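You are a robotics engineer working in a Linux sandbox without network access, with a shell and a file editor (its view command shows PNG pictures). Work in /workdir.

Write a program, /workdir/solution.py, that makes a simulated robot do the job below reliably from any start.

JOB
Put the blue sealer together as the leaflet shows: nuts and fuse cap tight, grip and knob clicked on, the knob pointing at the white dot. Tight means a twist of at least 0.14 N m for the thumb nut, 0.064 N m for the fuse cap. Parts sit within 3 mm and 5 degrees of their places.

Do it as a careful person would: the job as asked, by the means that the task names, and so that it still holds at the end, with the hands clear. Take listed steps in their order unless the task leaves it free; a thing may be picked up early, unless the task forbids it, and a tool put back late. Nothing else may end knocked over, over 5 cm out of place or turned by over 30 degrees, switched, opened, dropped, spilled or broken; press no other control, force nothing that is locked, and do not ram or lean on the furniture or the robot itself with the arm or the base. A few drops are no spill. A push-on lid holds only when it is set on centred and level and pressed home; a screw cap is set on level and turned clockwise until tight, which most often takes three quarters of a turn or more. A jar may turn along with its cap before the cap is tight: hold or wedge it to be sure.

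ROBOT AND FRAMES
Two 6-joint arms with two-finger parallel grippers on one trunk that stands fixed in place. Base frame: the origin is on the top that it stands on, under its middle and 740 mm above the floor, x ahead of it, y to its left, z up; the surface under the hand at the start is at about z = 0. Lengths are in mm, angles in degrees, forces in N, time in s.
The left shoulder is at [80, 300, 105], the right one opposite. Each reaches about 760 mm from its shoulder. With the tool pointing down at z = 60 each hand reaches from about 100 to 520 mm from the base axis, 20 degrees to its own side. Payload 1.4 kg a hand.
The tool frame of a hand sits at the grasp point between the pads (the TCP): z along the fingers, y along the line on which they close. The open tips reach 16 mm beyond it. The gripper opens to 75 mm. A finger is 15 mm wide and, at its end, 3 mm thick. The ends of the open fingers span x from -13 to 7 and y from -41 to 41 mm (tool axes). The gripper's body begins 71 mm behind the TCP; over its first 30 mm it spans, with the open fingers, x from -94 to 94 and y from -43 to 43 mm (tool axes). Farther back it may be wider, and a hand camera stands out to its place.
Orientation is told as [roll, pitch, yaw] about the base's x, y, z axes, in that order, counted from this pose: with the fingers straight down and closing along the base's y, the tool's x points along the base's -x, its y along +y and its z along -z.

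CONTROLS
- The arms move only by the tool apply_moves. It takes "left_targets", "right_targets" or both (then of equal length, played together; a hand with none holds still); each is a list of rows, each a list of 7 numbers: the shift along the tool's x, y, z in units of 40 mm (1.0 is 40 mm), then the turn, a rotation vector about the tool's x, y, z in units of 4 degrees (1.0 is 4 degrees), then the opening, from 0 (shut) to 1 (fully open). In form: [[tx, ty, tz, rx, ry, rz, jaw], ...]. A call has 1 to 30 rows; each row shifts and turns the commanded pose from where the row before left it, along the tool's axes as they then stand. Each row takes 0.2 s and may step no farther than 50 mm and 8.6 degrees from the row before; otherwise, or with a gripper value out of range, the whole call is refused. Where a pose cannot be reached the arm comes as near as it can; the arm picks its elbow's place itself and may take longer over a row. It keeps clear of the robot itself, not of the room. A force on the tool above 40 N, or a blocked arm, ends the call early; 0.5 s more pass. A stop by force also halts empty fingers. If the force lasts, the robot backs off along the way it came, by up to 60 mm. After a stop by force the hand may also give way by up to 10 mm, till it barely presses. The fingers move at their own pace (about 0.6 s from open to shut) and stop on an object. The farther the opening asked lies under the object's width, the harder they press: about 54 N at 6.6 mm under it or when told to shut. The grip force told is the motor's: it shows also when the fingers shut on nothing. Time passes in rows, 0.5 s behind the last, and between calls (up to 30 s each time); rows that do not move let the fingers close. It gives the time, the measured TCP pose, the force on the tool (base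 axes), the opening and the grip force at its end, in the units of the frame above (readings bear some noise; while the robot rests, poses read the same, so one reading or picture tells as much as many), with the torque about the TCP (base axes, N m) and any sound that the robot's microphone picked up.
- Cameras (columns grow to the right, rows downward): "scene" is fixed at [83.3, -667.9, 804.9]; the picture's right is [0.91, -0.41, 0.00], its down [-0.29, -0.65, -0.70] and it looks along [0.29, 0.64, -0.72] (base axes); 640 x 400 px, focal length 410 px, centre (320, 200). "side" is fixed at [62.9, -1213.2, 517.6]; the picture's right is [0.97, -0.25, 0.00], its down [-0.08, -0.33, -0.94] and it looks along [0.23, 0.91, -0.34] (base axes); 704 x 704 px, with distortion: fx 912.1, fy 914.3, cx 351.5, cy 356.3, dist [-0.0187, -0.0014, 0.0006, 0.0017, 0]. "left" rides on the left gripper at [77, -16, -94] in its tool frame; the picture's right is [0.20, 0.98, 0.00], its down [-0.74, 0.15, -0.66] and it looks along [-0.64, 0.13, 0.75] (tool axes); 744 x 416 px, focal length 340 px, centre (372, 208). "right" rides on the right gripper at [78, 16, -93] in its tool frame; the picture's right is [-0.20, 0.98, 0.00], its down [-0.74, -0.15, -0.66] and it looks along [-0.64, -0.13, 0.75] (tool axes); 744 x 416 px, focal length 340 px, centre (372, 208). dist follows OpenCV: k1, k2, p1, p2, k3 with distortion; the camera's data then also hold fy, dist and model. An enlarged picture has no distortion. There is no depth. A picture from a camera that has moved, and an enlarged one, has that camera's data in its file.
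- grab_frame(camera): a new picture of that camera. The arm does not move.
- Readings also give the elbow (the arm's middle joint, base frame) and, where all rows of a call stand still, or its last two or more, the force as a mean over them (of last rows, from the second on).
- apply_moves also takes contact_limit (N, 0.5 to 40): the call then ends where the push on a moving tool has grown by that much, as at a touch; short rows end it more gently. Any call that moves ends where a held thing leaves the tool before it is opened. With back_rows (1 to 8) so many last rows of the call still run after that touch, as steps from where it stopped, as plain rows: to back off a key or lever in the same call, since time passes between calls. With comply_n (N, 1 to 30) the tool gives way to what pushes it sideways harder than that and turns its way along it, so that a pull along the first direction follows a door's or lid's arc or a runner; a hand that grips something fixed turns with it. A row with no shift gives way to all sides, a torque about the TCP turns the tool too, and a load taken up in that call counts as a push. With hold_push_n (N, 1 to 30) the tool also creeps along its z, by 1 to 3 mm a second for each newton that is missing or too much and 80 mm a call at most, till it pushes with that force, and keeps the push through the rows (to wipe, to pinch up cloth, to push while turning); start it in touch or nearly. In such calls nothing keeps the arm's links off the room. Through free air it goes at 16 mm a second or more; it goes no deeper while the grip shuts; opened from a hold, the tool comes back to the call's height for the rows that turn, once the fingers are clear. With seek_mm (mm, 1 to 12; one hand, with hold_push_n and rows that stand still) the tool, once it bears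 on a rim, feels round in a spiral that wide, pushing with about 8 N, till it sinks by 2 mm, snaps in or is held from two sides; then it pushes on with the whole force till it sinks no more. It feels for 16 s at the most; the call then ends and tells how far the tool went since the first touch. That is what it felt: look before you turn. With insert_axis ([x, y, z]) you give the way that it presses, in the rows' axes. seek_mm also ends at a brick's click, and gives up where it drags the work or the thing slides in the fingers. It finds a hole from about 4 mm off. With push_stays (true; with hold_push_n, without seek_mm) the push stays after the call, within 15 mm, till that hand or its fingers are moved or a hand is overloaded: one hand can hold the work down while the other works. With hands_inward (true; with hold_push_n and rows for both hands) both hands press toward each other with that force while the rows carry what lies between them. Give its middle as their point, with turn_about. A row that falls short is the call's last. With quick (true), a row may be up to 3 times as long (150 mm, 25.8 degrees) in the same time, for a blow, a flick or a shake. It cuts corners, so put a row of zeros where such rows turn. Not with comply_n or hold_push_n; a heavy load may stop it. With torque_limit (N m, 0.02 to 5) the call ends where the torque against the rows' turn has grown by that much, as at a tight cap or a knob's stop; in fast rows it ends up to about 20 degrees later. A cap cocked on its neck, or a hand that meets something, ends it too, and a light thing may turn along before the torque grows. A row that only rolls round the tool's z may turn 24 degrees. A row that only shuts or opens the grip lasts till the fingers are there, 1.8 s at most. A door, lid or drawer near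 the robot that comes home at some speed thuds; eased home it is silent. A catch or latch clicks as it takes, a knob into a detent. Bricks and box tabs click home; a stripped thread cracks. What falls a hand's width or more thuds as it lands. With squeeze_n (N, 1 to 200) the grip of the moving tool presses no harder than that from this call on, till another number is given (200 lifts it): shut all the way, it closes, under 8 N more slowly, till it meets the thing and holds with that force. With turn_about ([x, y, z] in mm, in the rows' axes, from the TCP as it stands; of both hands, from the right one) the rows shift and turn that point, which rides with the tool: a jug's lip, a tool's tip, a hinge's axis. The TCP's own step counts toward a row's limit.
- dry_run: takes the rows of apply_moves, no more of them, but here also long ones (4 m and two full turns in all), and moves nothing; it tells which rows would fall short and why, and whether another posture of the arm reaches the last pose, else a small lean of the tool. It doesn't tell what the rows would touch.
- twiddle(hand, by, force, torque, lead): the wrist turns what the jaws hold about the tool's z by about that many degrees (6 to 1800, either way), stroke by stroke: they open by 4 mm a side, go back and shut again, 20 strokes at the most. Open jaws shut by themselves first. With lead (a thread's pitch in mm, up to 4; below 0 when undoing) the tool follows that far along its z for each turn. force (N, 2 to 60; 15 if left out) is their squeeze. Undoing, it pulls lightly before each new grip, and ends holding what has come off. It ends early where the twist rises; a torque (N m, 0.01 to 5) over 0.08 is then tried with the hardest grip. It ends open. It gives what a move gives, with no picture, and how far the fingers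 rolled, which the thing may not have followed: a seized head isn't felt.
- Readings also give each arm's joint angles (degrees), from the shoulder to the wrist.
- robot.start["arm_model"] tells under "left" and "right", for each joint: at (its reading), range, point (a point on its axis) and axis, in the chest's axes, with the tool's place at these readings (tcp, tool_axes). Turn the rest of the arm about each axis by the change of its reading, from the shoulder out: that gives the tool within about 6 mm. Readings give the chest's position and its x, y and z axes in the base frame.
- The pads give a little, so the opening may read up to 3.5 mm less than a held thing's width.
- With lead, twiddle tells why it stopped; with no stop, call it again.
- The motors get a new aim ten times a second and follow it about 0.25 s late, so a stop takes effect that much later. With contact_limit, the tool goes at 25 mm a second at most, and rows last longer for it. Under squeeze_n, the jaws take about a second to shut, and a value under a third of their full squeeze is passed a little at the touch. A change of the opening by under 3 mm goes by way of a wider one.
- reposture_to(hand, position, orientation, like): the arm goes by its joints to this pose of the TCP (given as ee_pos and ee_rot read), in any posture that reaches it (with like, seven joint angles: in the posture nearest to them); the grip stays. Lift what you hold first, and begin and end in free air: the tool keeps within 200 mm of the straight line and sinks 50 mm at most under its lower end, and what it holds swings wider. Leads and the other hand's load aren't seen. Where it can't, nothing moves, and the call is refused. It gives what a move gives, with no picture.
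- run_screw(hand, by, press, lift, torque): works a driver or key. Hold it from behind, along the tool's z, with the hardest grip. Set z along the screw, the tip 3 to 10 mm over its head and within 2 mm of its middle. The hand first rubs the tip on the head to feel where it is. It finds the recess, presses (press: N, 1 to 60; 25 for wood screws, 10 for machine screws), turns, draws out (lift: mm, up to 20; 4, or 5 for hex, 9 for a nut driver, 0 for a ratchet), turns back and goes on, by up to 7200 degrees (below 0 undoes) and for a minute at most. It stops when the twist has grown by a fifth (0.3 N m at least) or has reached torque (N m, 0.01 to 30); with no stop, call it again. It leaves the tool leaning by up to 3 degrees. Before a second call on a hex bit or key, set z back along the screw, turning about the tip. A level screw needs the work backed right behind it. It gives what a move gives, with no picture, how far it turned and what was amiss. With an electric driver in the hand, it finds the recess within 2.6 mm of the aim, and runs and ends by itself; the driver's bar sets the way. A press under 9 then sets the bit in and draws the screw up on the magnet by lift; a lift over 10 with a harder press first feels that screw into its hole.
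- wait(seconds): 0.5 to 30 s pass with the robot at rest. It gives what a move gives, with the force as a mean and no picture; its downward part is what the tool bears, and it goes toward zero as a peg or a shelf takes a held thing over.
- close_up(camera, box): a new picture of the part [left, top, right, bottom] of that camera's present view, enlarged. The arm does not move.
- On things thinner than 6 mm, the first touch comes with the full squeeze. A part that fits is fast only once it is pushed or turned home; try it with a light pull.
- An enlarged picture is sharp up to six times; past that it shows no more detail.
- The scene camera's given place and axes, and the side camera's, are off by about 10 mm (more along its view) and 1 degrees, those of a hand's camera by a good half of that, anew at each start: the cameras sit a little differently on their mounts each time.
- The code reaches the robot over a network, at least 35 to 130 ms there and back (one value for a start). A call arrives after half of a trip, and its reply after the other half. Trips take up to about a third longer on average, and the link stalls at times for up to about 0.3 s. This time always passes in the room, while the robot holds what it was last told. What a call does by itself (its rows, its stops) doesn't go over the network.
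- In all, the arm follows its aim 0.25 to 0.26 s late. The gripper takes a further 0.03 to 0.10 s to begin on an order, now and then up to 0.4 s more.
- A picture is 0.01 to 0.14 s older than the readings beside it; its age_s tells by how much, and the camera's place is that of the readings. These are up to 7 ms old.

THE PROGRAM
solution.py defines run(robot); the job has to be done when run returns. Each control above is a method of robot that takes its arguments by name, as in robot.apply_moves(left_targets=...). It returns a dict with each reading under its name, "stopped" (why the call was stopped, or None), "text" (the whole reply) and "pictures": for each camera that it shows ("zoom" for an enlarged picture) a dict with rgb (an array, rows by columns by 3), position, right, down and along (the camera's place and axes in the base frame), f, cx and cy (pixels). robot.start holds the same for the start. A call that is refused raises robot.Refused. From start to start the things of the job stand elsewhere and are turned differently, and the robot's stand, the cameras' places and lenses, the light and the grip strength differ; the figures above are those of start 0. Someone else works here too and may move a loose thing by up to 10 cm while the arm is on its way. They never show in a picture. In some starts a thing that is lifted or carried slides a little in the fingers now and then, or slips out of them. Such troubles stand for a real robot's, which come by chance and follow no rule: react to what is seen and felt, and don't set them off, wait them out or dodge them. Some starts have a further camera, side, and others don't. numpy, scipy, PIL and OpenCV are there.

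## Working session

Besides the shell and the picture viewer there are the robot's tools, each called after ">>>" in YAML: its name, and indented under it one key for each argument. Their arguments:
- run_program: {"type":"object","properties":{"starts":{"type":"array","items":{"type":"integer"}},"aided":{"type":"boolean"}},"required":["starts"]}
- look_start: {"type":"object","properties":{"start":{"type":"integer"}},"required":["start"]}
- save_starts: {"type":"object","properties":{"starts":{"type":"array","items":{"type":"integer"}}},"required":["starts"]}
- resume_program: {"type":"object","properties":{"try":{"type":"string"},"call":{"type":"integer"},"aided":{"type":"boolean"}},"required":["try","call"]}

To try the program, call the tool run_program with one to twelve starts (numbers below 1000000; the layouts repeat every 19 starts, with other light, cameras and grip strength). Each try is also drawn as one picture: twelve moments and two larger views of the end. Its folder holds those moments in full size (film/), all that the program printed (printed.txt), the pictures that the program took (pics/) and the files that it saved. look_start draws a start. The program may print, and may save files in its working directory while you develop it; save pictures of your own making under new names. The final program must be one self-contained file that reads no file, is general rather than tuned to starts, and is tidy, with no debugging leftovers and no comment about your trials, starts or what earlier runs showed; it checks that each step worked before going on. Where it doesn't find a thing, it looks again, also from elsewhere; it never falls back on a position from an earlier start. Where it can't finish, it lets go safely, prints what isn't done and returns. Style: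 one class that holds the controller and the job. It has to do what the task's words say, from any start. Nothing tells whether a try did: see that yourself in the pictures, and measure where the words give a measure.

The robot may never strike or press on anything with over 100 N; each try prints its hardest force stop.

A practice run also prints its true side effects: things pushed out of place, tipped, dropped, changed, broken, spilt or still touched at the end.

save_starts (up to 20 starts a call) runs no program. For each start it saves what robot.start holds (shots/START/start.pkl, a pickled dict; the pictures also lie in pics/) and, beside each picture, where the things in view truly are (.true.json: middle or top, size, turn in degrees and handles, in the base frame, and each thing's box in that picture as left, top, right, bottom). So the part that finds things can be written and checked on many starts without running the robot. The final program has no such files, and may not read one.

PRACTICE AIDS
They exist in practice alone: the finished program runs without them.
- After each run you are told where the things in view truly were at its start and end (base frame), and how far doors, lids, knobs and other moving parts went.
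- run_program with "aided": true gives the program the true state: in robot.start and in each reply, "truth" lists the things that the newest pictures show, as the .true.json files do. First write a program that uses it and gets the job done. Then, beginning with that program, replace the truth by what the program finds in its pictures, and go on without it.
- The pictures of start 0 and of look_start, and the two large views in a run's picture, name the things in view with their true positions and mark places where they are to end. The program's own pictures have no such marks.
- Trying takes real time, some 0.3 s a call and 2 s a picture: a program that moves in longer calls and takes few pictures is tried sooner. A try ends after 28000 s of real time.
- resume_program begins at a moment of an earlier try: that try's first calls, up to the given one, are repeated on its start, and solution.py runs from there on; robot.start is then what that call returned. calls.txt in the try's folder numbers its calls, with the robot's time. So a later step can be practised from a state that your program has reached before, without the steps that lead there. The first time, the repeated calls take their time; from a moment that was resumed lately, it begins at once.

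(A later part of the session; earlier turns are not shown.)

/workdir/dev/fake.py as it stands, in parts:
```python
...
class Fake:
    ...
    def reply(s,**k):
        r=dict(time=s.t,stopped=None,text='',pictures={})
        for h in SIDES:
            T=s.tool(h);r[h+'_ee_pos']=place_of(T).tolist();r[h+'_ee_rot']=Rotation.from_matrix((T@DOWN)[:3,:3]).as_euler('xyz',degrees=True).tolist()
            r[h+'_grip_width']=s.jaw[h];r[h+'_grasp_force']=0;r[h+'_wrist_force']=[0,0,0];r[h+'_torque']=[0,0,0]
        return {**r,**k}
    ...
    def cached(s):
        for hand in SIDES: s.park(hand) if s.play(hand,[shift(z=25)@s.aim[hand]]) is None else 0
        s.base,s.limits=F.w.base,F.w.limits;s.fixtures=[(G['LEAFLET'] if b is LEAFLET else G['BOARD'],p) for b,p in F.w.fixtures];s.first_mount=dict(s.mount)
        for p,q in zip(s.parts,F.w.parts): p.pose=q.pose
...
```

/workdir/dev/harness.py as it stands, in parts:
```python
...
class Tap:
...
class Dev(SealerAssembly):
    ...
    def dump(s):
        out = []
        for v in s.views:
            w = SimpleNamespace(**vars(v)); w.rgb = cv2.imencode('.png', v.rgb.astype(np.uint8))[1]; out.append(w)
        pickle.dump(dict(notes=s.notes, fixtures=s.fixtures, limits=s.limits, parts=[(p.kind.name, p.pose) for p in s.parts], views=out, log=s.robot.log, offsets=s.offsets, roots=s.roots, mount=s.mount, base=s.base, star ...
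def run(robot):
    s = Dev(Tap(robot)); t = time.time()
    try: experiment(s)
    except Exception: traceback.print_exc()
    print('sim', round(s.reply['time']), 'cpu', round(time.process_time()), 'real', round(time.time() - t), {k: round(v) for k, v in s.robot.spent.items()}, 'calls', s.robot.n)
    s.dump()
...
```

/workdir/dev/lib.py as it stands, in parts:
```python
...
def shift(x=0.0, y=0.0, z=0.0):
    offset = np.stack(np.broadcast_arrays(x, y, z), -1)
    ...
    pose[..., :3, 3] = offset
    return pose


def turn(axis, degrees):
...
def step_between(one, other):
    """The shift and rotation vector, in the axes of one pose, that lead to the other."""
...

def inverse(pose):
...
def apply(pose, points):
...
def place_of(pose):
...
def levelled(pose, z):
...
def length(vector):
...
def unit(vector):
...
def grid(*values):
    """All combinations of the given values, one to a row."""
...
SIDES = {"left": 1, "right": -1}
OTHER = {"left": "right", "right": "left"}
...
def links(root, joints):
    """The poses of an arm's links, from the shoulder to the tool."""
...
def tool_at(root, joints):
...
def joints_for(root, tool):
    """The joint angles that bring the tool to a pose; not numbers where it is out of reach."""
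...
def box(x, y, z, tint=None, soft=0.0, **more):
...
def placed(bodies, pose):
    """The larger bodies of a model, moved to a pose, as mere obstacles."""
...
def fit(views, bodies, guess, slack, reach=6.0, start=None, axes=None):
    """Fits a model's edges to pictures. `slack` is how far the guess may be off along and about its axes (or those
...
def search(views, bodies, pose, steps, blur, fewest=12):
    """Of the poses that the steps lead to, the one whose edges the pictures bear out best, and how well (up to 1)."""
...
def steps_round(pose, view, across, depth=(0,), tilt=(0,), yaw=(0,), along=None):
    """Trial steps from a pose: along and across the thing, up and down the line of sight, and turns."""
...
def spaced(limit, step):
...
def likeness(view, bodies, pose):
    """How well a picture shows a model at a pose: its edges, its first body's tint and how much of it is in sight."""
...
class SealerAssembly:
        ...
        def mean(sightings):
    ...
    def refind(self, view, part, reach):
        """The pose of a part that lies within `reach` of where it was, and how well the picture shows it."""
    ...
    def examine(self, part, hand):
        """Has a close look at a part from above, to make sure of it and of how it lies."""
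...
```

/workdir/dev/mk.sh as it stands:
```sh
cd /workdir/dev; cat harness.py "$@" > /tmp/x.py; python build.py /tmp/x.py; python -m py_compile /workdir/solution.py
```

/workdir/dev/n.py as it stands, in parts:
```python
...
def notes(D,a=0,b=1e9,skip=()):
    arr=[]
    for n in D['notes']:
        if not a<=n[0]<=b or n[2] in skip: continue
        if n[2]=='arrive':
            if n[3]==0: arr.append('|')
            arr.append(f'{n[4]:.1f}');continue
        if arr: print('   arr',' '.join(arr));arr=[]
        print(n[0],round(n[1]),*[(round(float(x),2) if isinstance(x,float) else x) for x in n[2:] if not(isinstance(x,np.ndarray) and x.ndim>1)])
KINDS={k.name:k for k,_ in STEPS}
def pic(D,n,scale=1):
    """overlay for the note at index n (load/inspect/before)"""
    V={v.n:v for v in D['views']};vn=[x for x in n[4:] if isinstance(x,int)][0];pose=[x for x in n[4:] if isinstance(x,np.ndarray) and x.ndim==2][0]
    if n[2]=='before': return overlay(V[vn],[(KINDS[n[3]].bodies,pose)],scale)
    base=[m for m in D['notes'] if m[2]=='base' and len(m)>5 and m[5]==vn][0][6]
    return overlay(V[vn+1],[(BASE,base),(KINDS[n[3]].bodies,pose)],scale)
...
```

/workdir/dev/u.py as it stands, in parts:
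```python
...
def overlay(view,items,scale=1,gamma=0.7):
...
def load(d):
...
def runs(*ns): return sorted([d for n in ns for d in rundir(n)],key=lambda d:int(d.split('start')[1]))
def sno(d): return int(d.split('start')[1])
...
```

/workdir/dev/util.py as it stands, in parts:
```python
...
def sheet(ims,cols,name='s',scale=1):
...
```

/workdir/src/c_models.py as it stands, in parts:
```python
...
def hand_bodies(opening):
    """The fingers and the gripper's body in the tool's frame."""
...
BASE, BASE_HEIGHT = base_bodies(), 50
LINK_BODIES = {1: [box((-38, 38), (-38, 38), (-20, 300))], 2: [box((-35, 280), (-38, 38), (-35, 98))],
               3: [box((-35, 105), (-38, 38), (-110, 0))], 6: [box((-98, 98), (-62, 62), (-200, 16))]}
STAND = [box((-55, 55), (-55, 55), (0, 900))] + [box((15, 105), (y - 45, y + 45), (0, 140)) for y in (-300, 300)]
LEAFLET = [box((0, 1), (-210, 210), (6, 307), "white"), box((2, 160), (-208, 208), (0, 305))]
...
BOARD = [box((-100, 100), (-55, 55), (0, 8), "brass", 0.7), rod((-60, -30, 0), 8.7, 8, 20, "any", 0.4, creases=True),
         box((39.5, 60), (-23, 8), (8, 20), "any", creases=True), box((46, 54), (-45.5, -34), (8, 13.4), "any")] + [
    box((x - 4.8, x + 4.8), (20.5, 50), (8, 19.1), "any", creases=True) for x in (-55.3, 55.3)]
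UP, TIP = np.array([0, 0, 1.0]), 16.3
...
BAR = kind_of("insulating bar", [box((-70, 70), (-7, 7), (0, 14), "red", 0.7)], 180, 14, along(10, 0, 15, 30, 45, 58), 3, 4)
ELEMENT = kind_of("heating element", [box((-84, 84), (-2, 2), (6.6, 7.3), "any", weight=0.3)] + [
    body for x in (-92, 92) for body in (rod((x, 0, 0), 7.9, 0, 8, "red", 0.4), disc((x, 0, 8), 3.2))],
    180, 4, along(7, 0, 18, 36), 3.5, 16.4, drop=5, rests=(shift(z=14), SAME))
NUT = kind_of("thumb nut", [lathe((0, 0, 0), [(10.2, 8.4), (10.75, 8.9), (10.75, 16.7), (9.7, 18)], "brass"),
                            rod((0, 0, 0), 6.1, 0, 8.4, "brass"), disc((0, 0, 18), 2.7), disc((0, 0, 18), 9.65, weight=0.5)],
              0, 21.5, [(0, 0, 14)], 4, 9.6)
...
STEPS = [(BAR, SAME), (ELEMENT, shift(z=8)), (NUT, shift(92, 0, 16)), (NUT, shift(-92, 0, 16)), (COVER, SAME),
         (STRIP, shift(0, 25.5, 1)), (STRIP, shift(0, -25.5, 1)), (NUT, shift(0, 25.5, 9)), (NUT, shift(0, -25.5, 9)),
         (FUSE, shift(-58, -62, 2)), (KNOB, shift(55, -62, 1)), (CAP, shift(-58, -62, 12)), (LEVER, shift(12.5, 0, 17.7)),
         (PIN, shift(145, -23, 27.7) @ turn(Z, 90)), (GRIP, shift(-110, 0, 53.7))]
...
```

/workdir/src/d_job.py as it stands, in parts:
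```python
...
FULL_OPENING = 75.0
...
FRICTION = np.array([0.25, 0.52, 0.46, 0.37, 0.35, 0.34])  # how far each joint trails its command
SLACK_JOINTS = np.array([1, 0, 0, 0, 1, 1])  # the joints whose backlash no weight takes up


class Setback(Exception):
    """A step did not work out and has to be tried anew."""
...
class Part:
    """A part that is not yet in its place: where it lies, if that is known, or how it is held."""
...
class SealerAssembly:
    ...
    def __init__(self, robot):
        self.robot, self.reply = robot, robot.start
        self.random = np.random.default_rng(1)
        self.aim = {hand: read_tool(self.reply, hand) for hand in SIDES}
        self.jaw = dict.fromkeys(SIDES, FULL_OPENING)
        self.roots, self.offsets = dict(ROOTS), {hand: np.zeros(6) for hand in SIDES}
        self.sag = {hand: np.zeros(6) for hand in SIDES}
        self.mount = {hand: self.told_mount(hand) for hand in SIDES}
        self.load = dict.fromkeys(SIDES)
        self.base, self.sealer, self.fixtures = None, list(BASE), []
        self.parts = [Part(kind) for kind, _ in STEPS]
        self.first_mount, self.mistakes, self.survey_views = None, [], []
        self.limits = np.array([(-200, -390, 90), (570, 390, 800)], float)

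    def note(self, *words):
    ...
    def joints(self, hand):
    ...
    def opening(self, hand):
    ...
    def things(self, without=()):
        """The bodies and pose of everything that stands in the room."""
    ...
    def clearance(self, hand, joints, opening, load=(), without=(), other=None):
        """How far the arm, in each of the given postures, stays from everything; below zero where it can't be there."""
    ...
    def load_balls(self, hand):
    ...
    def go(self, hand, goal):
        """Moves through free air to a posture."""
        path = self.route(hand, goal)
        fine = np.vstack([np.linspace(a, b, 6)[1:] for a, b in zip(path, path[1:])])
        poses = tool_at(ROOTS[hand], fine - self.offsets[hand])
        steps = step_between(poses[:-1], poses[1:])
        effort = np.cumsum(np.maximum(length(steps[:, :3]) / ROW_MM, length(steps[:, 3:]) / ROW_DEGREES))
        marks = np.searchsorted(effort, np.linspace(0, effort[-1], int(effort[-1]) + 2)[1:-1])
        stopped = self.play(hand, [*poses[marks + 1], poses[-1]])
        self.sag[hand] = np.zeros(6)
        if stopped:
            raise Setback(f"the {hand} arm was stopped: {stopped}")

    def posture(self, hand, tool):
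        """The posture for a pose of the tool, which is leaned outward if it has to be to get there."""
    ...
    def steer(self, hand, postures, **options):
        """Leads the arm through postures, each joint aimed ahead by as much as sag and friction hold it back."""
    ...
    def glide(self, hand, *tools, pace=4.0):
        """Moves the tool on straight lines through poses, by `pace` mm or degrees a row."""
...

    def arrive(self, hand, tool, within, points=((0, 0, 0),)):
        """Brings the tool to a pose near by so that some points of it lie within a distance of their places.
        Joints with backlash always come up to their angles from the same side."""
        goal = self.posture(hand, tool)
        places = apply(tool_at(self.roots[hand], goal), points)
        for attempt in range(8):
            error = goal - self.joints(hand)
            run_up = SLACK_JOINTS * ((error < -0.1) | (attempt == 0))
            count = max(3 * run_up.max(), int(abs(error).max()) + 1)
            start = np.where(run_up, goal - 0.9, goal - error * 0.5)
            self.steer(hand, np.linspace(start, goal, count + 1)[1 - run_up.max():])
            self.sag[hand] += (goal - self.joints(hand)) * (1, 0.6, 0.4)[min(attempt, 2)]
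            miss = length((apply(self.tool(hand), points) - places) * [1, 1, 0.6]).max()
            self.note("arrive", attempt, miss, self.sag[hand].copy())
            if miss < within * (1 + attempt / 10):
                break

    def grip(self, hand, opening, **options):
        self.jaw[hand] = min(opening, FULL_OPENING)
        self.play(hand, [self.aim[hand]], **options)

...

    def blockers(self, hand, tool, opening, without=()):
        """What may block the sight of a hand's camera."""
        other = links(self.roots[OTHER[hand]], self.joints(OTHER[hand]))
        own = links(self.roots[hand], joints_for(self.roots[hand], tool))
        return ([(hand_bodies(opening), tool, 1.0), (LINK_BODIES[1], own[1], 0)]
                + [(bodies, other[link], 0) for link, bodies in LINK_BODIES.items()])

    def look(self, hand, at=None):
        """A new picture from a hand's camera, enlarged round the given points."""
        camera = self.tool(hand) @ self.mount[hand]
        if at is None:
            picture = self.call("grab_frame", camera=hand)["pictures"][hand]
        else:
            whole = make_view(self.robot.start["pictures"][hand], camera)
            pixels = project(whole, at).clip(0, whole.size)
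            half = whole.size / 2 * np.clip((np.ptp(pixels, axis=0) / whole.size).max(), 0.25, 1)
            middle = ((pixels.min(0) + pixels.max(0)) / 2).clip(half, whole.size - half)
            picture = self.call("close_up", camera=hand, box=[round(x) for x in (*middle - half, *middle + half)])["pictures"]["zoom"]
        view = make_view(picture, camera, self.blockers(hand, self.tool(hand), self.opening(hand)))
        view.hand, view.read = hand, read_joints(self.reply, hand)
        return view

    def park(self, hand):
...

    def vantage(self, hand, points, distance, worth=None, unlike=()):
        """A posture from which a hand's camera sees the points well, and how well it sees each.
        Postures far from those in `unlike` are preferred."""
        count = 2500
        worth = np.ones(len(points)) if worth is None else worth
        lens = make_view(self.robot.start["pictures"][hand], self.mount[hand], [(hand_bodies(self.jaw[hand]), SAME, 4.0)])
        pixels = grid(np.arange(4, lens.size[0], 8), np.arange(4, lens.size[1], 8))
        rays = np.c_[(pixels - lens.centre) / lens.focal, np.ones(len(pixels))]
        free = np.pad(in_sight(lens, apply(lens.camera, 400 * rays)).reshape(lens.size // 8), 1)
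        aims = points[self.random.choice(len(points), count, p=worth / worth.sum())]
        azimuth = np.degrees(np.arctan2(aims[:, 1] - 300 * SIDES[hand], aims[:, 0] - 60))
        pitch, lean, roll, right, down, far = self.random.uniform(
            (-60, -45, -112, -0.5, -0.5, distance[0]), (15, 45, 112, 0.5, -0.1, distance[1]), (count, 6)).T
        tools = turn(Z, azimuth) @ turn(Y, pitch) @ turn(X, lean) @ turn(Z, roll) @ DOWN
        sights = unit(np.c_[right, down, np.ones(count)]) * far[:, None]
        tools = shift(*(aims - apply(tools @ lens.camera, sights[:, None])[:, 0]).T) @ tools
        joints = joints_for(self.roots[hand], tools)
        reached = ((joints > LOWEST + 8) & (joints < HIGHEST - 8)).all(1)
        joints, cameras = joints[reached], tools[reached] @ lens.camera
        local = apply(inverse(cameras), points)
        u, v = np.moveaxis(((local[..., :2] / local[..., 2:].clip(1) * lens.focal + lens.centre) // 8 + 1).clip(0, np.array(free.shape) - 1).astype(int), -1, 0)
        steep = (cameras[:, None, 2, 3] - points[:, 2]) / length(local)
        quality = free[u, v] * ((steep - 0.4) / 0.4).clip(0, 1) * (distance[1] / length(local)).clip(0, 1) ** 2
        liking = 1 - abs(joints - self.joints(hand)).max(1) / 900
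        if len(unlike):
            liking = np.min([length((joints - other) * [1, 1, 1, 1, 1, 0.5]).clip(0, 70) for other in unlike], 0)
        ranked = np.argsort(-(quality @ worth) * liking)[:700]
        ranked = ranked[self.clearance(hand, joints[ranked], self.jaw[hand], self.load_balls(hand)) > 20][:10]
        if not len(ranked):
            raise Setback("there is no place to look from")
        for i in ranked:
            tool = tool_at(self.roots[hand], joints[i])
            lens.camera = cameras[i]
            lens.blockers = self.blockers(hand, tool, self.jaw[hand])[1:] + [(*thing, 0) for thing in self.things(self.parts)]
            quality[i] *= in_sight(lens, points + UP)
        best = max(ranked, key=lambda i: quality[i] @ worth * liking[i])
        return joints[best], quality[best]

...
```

View /workdir/pics/s.png

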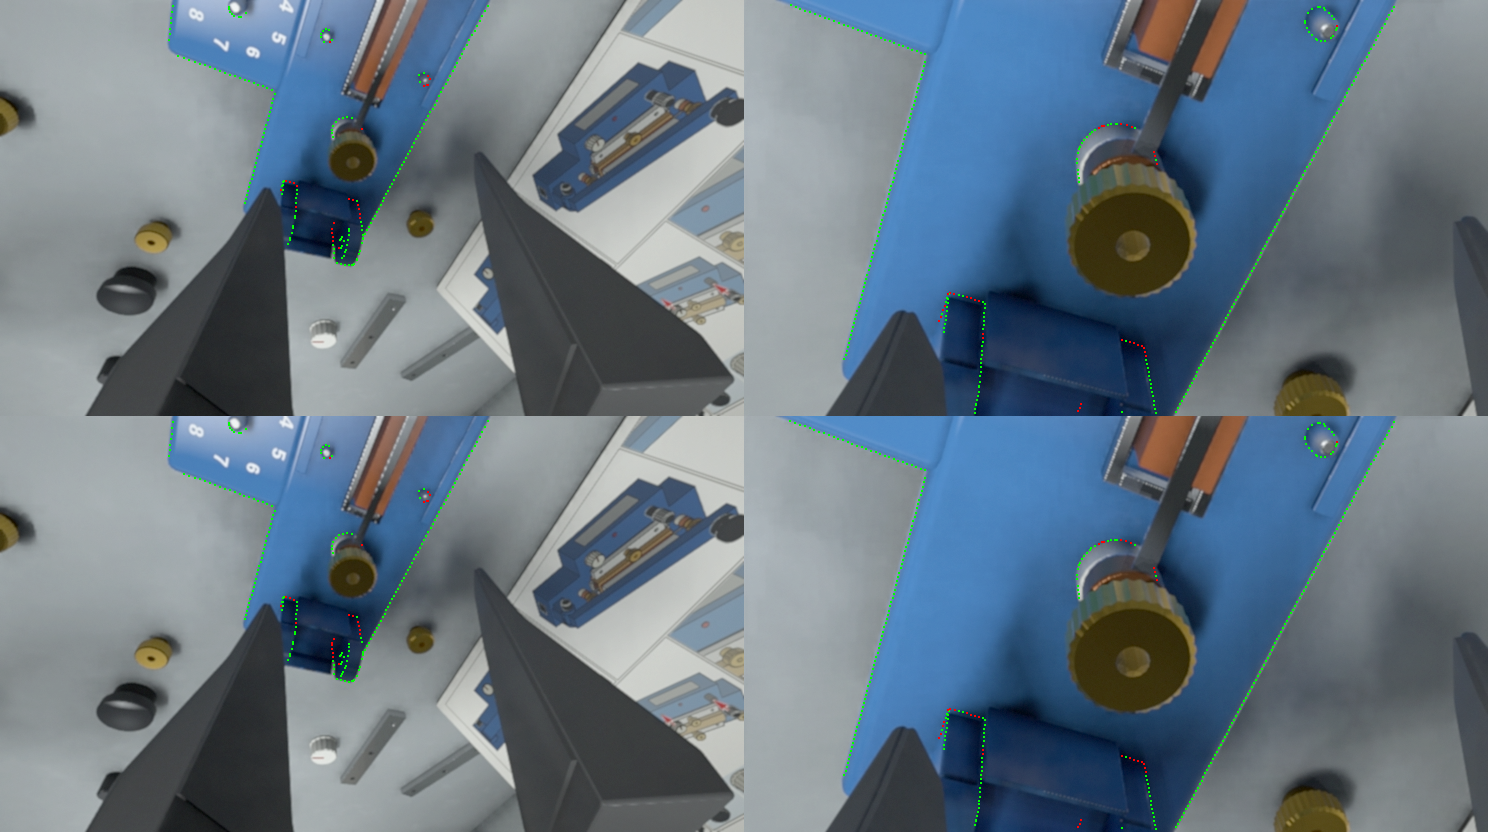

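```bash
cd /workdir; python - <<'EOF'
p='src/d_job.py';t=open(p).read()
t=t.replace('''SLACK_JOINTS = np.array([1, 0, 0, 0, 1, 1])  # the joints whose backlash no weight takes up
''','''RUN_UP = np.array([0.75, 0.9, 0.9, -0.9, -0.8, 0.8])  # the way from just above a posture into it
''')
old=t[t.index("    def arrive("):t.index("    def grip(")]
t=t.replace(old,'''    def arrive(self, hand, tool, within, points=((0, 0, 0),)):
        """Brings the tool to a pose near by, so that some points of it come within a distance of their places.
        The joints stick and have backlash, so they always come up to their angles from the same side."""
        goal = self.posture(hand, tool)
        places = apply(tool_at(self.roots[hand], goal), points)
        for attempt in range(6):
            self.steer(hand, goal - np.outer([1, 1, 2 / 3, 1 / 3, 0], RUN_UP))
            self.arrivals[hand] += 1
            self.sag[hand] += (goal - self.joints(hand)) / min(self.arrivals[hand], 3)
            miss = length((apply(self.tool(hand), points) - places) * [1, 1, 0.5]).max()
            self.note("arrive", attempt, miss, self.sag[hand].copy())
            if miss < within * (1 + attempt / 8):
                break

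''')
t=t.replace("        self.sag = {hand: np.zeros(6) for hand in SIDES}\n","        self.sag, self.arrivals = {hand: np.zeros(6) for hand in SIDES}, dict.fromkeys(SIDES, 0)\n")
t=t.replace("        self.sag[hand] = np.zeros(6)\n","        self.sag[hand], self.arrivals[hand] = np.zeros(6), 0\n")
old=t[t.index("    def blockers("):t.index("    def look(")]
t=t.replace(old,'''    def blockers(self, hand, tool, opening):
        """What may block the sight of a hand's camera: its own fingers first, then the arms."""
        other = links(self.roots[OTHER[hand]], self.joints(OTHER[hand]))
        own = links(self.roots[hand], joints_for(self.roots[hand], tool))
        return ([(hand_bodies(opening), tool, 1.0), (LINK_BODIES[1], own[1], 0), (hand_bodies(self.opening(OTHER[hand])), other[6], 2.0)]
                + [(bodies, other[link], 0) for link, bodies in LINK_BODIES.items()])

''')
t=t.replace('''    def vantage(self, hand, points, distance, worth=None, unlike=()):
        """A posture from which a hand's camera sees the points well, and how well it sees each.
        Postures far from those in `unlike` are preferred."""
        count = 2500
''','''    def vantage(self, hand, points, distance, worth=None, unlike=(), across=False):
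        """A posture from which a hand's camera sees the points well, from above or `across` the other camera's
        line of sight, and how well it sees each. Postures far from those in `unlike` are preferred."""
        count = 5000 if across else 2500
''')
t=t.replace('''            (-60, -45, -112, -0.5, -0.5, distance[0]), (15, 45, 112, 0.5, -0.1, distance[1]), (count, 6)).T''','''            (-60, -45 - 20 * across, -112, -0.5, -0.5, distance[0]), (15, 45 + 20 * across, 112, 0.5, -0.1, distance[1]), (count, 6)).T''')
t=t.replace('''        quality = free[u, v] * ((steep - 0.4) / 0.4).clip(0, 1) * (distance[1] / length(local)).clip(0, 1) ** 2
''','''        angle = (steep - 0.4) / 0.4
        if across:
            other = unit(place_of(self.tool(OTHER[hand]) @ self.mount[OTHER[hand]]) - points)
            angle = length(np.cross(unit(place_of(cameras)[:, None] - points), other)) ** 2 * np.interp(steep, [0.15, 0.35, 0.6, 0.9], [0, 1, 1, 0.5])
        quality = free[u, v] * angle.clip(0, 1) * (np.mean(distance) / length(local)).clip(0, 1) ** (2 - across)
''')
t=t.replace("self.load_balls(hand)) > 20][:10]","self.load_balls(hand)) > 20][:40 if across else 10]")
t=t.replace('''            lens.blockers = self.blockers(hand, tool, self.jaw[hand])[1:] + [(*thing, 0) for thing in self.things(self.parts)]
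''','''            lens.blockers = arms + [(LINK_BODIES[1], links(self.roots[hand], joints[i])[1], 0)]
''').replace('''        for i in ranked:
            tool = tool_at(self.roots[hand], joints[i])
''','''        arms = self.blockers(hand, self.tool(hand), self.jaw[hand])[2:] + [(*thing, 0) for thing in self.things(self.parts)]
        for i in ranked:
''')
open(p,'w').write(t)
p='src/c_models.py';t=open(p).read()
t=t.replace("6: [box((-98, 98), (-62, 62), (-200, 16))]}","6: [box((-98, 0), (-50, 50), (-205, -67)), box((0, 104), (-42, 42), (-135, -78))]}")
open(p,'w').write(t)
EOF
cat > src/g_handle.py <<'EOF'

    # -------- handling

    def surroundings(self, kind, pose, margin):
        return apply(pose, grid(*np.transpose([kind.low - margin, kind.high + margin])))

    def pick(self, plan):
        """Takes hold of a part and lifts it."""
        hand, part, kind = plan.hand, plan.part, plan.part.kind
        self.park(OTHER[hand])
        part.pose, grasp = plan.start, plan.grasp
        above = self.posture(hand, part.pose @ grasp @ shift(z=-45))
        openings = np.arange(min(kind.width + 40, FULL_OPENING), kind.width + 7, -8)
        self.jaw[hand] = max(openings, key=lambda opening: min(8, self.clearance(hand, above, opening)[0]))
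        self.go(hand, above)
        view = self.look(hand, self.surroundings(kind, part.pose, 14))
        pose, score = self.refind(view, part, 7)
        self.note("before", kind.name, score, step_between(part.pose, pose), view.n, pose)
        if score < 0.25:
            raise Setback(f"the {kind.name} is not where it was")
        part.pose, tool = pose, pose @ grasp
        goal = self.posture(hand, tool)
        openings = np.arange(kind.width + 14, kind.width + 5, -2)
        self.jaw[hand] = max(openings, key=lambda opening: min(3, self.clearance(hand, goal, opening, (), [part])[0]))
        deep = (apply(inverse(grasp), [grasp[:3, 3] * [1, 1, 0] + kind.high * UP])[0, Z] - TIP - 4).clip(-22, -7)
        self.glide(hand, tool @ shift(z=deep - 12), pace=10)
        self.arrive(hand, tool @ shift(z=deep), 1.3)
        self.glide(hand, tool, pace=2.5)
        self.grip(hand, 0, squeeze_n=kind.squeeze)
        part.in_hand = inverse(self.tool(hand)) @ pose
        part.in_hand[Y, 3] -= apply(part.in_hand, [(grasp @ shift(z=TIP - 3))[:3, 3]])[0, Y]
        self.note("gripped", kind.name, self.opening(hand), step_between(inverse(grasp), part.in_hand))
        if not -4.5 < self.opening(hand) - kind.width < 3:
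            raise Setback(f"the {kind.name} was not caught")
        part.pose, self.load[hand] = None, part
        self.glide(hand, shift(z=16) @ self.tool(hand))
        self.glide(hand, shift(z=30) @ self.tool(hand), pace=10)

    def sight_base(self, hand, points):
        """A whole picture, one enlarged round some points, and the base's pose as they show it."""
        views = [self.look(hand), self.look(hand, points)]
        loads = [(part.kind.bodies, self.tool(holder) @ part.in_hand, 2.0) for holder, part in self.load.items() if part is not None]
        seen = [SimpleNamespace(**{**vars(view), "blockers": view.blockers + loads}) for view in views]
        guess, slack = levelled(self.base, BASE_HEIGHT), (12, 12, 5, 0.8, 0.8, 3)
        pose = search(seen[:1], self.sealer, self.base, steps_round(self.base, seen[0], spaced(8, 1), spaced(4, 4), yaw=spaced(1.5, 1.5)), 1.5)[0]
        pose = fit(seen[:1], self.sealer, guess, slack, 6, pose)[0]
        pose, score = fit(seen, self.sealer, guess, slack, 5, pose)
        self.note("base", score, step_between(guess, pose), views[0].n, pose)
        if score < 0.3:
            raise Setback("the base was not made out")
        return views, pose

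    def observe(self, hand, points, watched=True):
        """Pictures of work on the base from the working hand and from the other, brought into line by the base."""
        views, self.base = self.sight_base(hand, points)
        if watched:
            more, base = self.sight_base(OTHER[hand], points)
            for view in more:
                view.camera = self.base @ inverse(base) @ view.camera
            views += more
        for view in views:
            view.blockers = view.blockers + [(self.sealer, self.base, -0.5)]
        return views

    def watch(self, hand, kind, pose):
        """Sends a hand to where its camera sees a part from another side than the other hand's does."""
        points = apply(pose, grid(np.linspace(kind.low[X], kind.high[X], 5), [0], [kind.high[Z]]))
        self.jaw[hand] = FULL_OPENING
        self.go(hand, self.vantage(hand, np.vstack([points, points - 15 * UP]), (200, 400), across=True)[0])

    def sight_load(self, hand, views):
        """Brings up to date how a part sits in the hand."""
        part, tool = self.load[hand], self.tool(hand)
        kind, guess = part.kind, tool @ part.in_hand
        pinch = tool @ shift(z=TIP - 4)
        x, z, tilt = grid(spaced(6, 0.6), spaced(4.8, 0.8), spaced(6, 1.5)).T
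        steps = step_between(guess, pinch @ shift(x, 0, z) @ turn(Y, tilt) @ inverse(pinch) @ guess)
        pose = search(views[1::2], kind.bodies, guess, steps, 2.5)[0]
        pose, score = fit(views if kind.long else views[1::2], kind.bodies, guess, (3, 1, 2, 1, 2, 1.5), 6, pose, tool)
        self.note("load", kind.name, score, step_between(guess, pose), [v.n for v in views], pose, self.base, [likeness(v, kind.bodies, pose) for v in views[1::2]])
        part.in_hand = inverse(tool) @ pose

    def tool_for(self, hand, goal, lift):
        """The tool's pose that holds its load `lift` short of a goal on the base."""
        part = self.load[hand]
        return self.base @ shift(*lift * part.kind.way) @ goal @ inverse(part.in_hand)

    def misses(self, kind, pose, goal):
        """How far a part's ends are from their places at most: along the way that it comes, and across it."""
        ends = grid([kind.low[X], kind.high[X]] if kind.long else [0], [0], [0])
        gaps = apply(inverse(self.base) @ pose, ends) - apply(goal, ends)
        return (gaps @ kind.way).max(), length(np.cross(gaps, kind.way)).max()

    def measure(self, hand, goal):
        """Looks at the load and the base, and tells how the load misses its goal."""
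        part = self.load[hand]
        points = [self.surroundings(part.kind, pose, 8) for pose in (self.base @ goal, self.tool(hand) @ part.in_hand)]
        self.sight_load(hand, self.observe(hand, np.vstack(points)))
        self.note("misses", *self.misses(part.kind, self.tool(hand) @ part.in_hand, goal), step_between(self.base @ goal, self.tool(hand) @ part.in_hand))
        return self.misses(part.kind, self.tool(hand) @ part.in_hand, goal)

    def line_up(self, hand, goal):
        """Brings the load just in front of its place."""
        part = self.load[hand]
        for attempt in range(3):
            self.arrive(hand, self.tool_for(hand, goal, part.kind.entry + 2.5), 0.6, apply(part.in_hand, part.kind.balls[:, :3]))
            if self.measure(hand, goal)[1] < 0.9:
                break

    def let_go(self, hand, back=40):
        part = self.load[hand]
        self.grip(hand, part.kind.width + 8)
        self.load[hand], part.pose, part.in_hand = None, self.tool(hand) @ part.in_hand, None
        self.glide(hand, shift(z=12) @ self.tool(hand), pace=3)
        self.glide(hand, shift(z=back - 12) @ self.tool(hand), pace=10)

    def inspect(self, hand, kind, goal):
        """How a part sits relative to its place, and how well the pictures show it there."""
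        self.grip(hand, FULL_OPENING)
        views = self.observe(hand, self.surroundings(kind, self.base @ goal, 12))
        guess = self.base @ goal
        steps = step_between(guess, self.base @ shift(*np.outer(np.arange(-2, kind.entry + 2, 0.5), kind.way).T) @ goal)
        pose = search(views[1::2], kind.bodies, guess, steps, 2)[0]
        pose, score = fit(views if kind.long else views[1::2], kind.bodies, pose, (2, 2, 3, 2, 2, 2), 8)
        self.note("inspect", kind.name, score, step_between(guess, pose), [v.n for v in views], pose, self.base, [likeness(v, kind.bodies, pose) for v in views[1::2]])
        return step_between(guess, pose), score
EOF
cd dev; python - <<'EOF'
t=open('harness.py').read()
t=t.replace("def run(robot):\n    s = Dev(Tap(robot)); t = time.time()\n",'''SHARED = {k.name: k for k, _ in STEPS} | dict(BOARD=BOARD, LEAFLET=LEAFLET)
class Pk(pickle.Pickler):
    def persistent_id(s, o): return next((n for n, k in SHARED.items() if k is o), None)
class Un(pickle.Unpickler):
    def persistent_load(s, n): return SHARED[n]
def checkpoint(s, **more):
    d = {k: v for k, v in vars(s).items() if k not in ('robot', 'survey_views', 'parts', 'load')}
    d['parts'] = [vars(p) for p in s.parts]; d['load'] = {h: None if p is None else s.parts.index(p) for h, p in s.load.items()}
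    d['reply'] = {k: v for k, v in s.reply.items() if k != 'pictures'}
    Pk(open(f'state{s.robot.n}.pkl', 'wb')).dump((d, {**s.robot.start, 'pictures': {h: s.robot.start['pictures'][h] for h in SIDES}}, more, s.robot.n)); s.note('checkpoint', s.robot.n)
def restore(robot):
    import glob
    for f in sorted(glob.glob('/workdir/runs/*/state*.pkl'))[::-1]:
        d, start, more, n = Un(open(f, 'rb')).load()
        if all(abs(np.subtract(d['reply'][h + '_ee_pos'], robot.start[h + '_ee_pos'])).max() < 0.6 for h in SIDES) and abs(d['reply']['time'] - robot.start['time']) < 20: break
    else: raise SystemError('no state')
    tap = Tap(robot); tap.start = start; tap.n = n; s = Dev(tap); vars(s).update(d); s.parts = [Part(**p) for p in d['parts']]
    s.load = {h: None if i is None else s.parts[i] for h, i in d['load'].items()}; s.more = more; return s
def run(robot):
    s = restore(robot) if robot.start['time'] > 1 else Dev(Tap(robot)); t = time.time()
''')
open('harness.py','w').write(t)
t=open('n.py').read()
t=t[:t.index('def pic(')]+'''def pic(D,n,scale=1,which=(1,3)):
    V={v.n:v for v in D['views']};poses=[x for x in n[4:] if isinstance(x,np.ndarray) and x.ndim==2]
    if n[2]=='before': return [overlay(V[n[6]],[(KINDS[n[3]].bodies,poses[0])],scale)]
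    return [overlay(V[k],[(BASE,poses[1]),(KINDS[n[3]].bodies,poses[0])],scale) for j,k in enumerate(n[6]) if j in which]
def get(r,i): return load([d for d in runs(r) if sno(d)==i][0])
def show(D,ns,name='s',scale=1,cols=2,which=(1,3)):
    sheet([im for n in D['notes'] if n[2] in('load','inspect','before') and n[0] in ns for im in pic(D,n,1,which)],cols,name,scale)
if __name__=='__main__':
    D=get(int(sys.argv[1]),int(sys.argv[2]));a,b=(map(int,sys.argv[3:5]) if len(sys.argv)>3 else (0,1e9));notes(D,a,b,('base',))
'''
t=t.replace("if not(isinstance(x,np.ndarray) and x.ndim>1)])","if not(isinstance(x,np.ndarray) and x.ndim>1 or isinstance(x,list) and isinstance(x[0],int))])").replace("(round(float(x),2) if isinstance(x,float) else x)","(round(float(x),2) if isinstance(x,float) else [round(float(y),2) for y in x] if isinstance(x,list) else x)")
open('n.py','w').write(t)
EOF
cat > x4.py <<'EOF'
def fetch(s,kind,goal):
    for n in range(3):
        parts=[p for p in s.parts if p.kind is kind and p.pose is not None]
        plan=s.plan(parts,goal);s.examine(plan.part,plan.hand);plan=s.plan([plan.part],goal);hand=plan.hand
        s.note('plan',kind.name,hand,plan.cost,plan.final,-(plan.start@plan.grasp)[2,2])
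        s.pick(plan)
        if plan.final: break
        tool=plan.end@inverse(plan.part.in_hand)
        s.go(hand,s.posture(hand,shift(z=25)@tool));s.glide(hand,shift(z=-1)@tool);s.let_go(hand)
    goal=inverse(s.base)@plan.end
    s.go(hand,s.posture(hand,s.tool_for(hand,goal,kind.entry+16)))
    s.watch(OTHER[hand],kind,s.base@shift(*(kind.entry+3)*kind.way)@goal);s.measure(hand,goal)
    return hand,plan.part,goal
def done(s,hand,part,goal):
    s.parts.remove(part);r=s.inspect(hand,part.kind,goal);s.sealer=s.sealer+placed(part.kind.bodies,goal);print(part.kind.name,r[0],round(r[1],2))
def seat(s,hand,goal,target,ok):
    kind=s.load[hand].kind
    for k in range(3):
        s.line_up(hand,goal)
        s.glide(hand,s.tool_for(hand,goal,max(target,kind.entry-6)),pace=2)
        m=s.measure(hand,goal);print(kind.name,'try',k,np.array(m))
        if m[0]<ok: break
        s.glide(hand,s.tool_for(hand,goal,kind.entry+6))
    if target<kind.entry-6: s.glide(hand,s.tool_for(hand,goal,target),pace=3)
EOF
cat > x5.py <<'EOF'
def experiment(s):
    cached(s)
    for kind,goal in STEPS[:3]:
        hand,part,goal=fetch(s,kind,goal)
        seat(s,hand,goal,{BAR.name:-2,ELEMENT.name:4.5,NUT.name:2.5}[kind.name],{BAR.name:1.5,ELEMENT.name:14,NUT.name:7}[kind.name])
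        if kind is NUT: checkpoint(s,hand=hand,goal=goal)
        s.let_go(hand);done(s,hand,part,goal)
EOF
sh mk.sh x4.py x5.py; export OMP_NUM_THREADS=1; time python fake.py 0; python fake.py 3
```

```text
insulating bar try 0 [-1.6  0.5]
insulating bar [ 0.3  0.  -0.3  2.   0.   0.2] 0.99
heating element try 0 [10.9  0.3]
heating element [ 0.  -0.4 -0.4 -1.8  0.   0.1] 0.97
thumb nut try 0 [3.1 0.4]
thumb nut [ 0.1 -0.2 -0.8  1.4  2.   0.8] 0.49
sim 89 cpu 35 real 34 {'apply_moves': 0, 'close_up': 7, 'grab_frame': 6} calls 115
insulating bar try 0 [-1.8  0.5]
insulating bar [-0.3  0.6 -0.2 -0.2  0.1 -0.1] 1.0
heating element try 0 [10.4  0.2]
heating element [-0.1  0.4 -0.6  2.2  0.1 -0.1] 0.95
thumb nut try 0 [4.2 0.2]
thumb nut [-0.6 -0.2 -0.2 -0.2  0.9 -2.4] 0.62
sim 91 cpu 30 real 29 {'apply_moves': 0, 'close_up': 6, 'grab_frame': 5} calls 110
real	0m37.424s
user	0m33.057s
sys	0m2.327s
```

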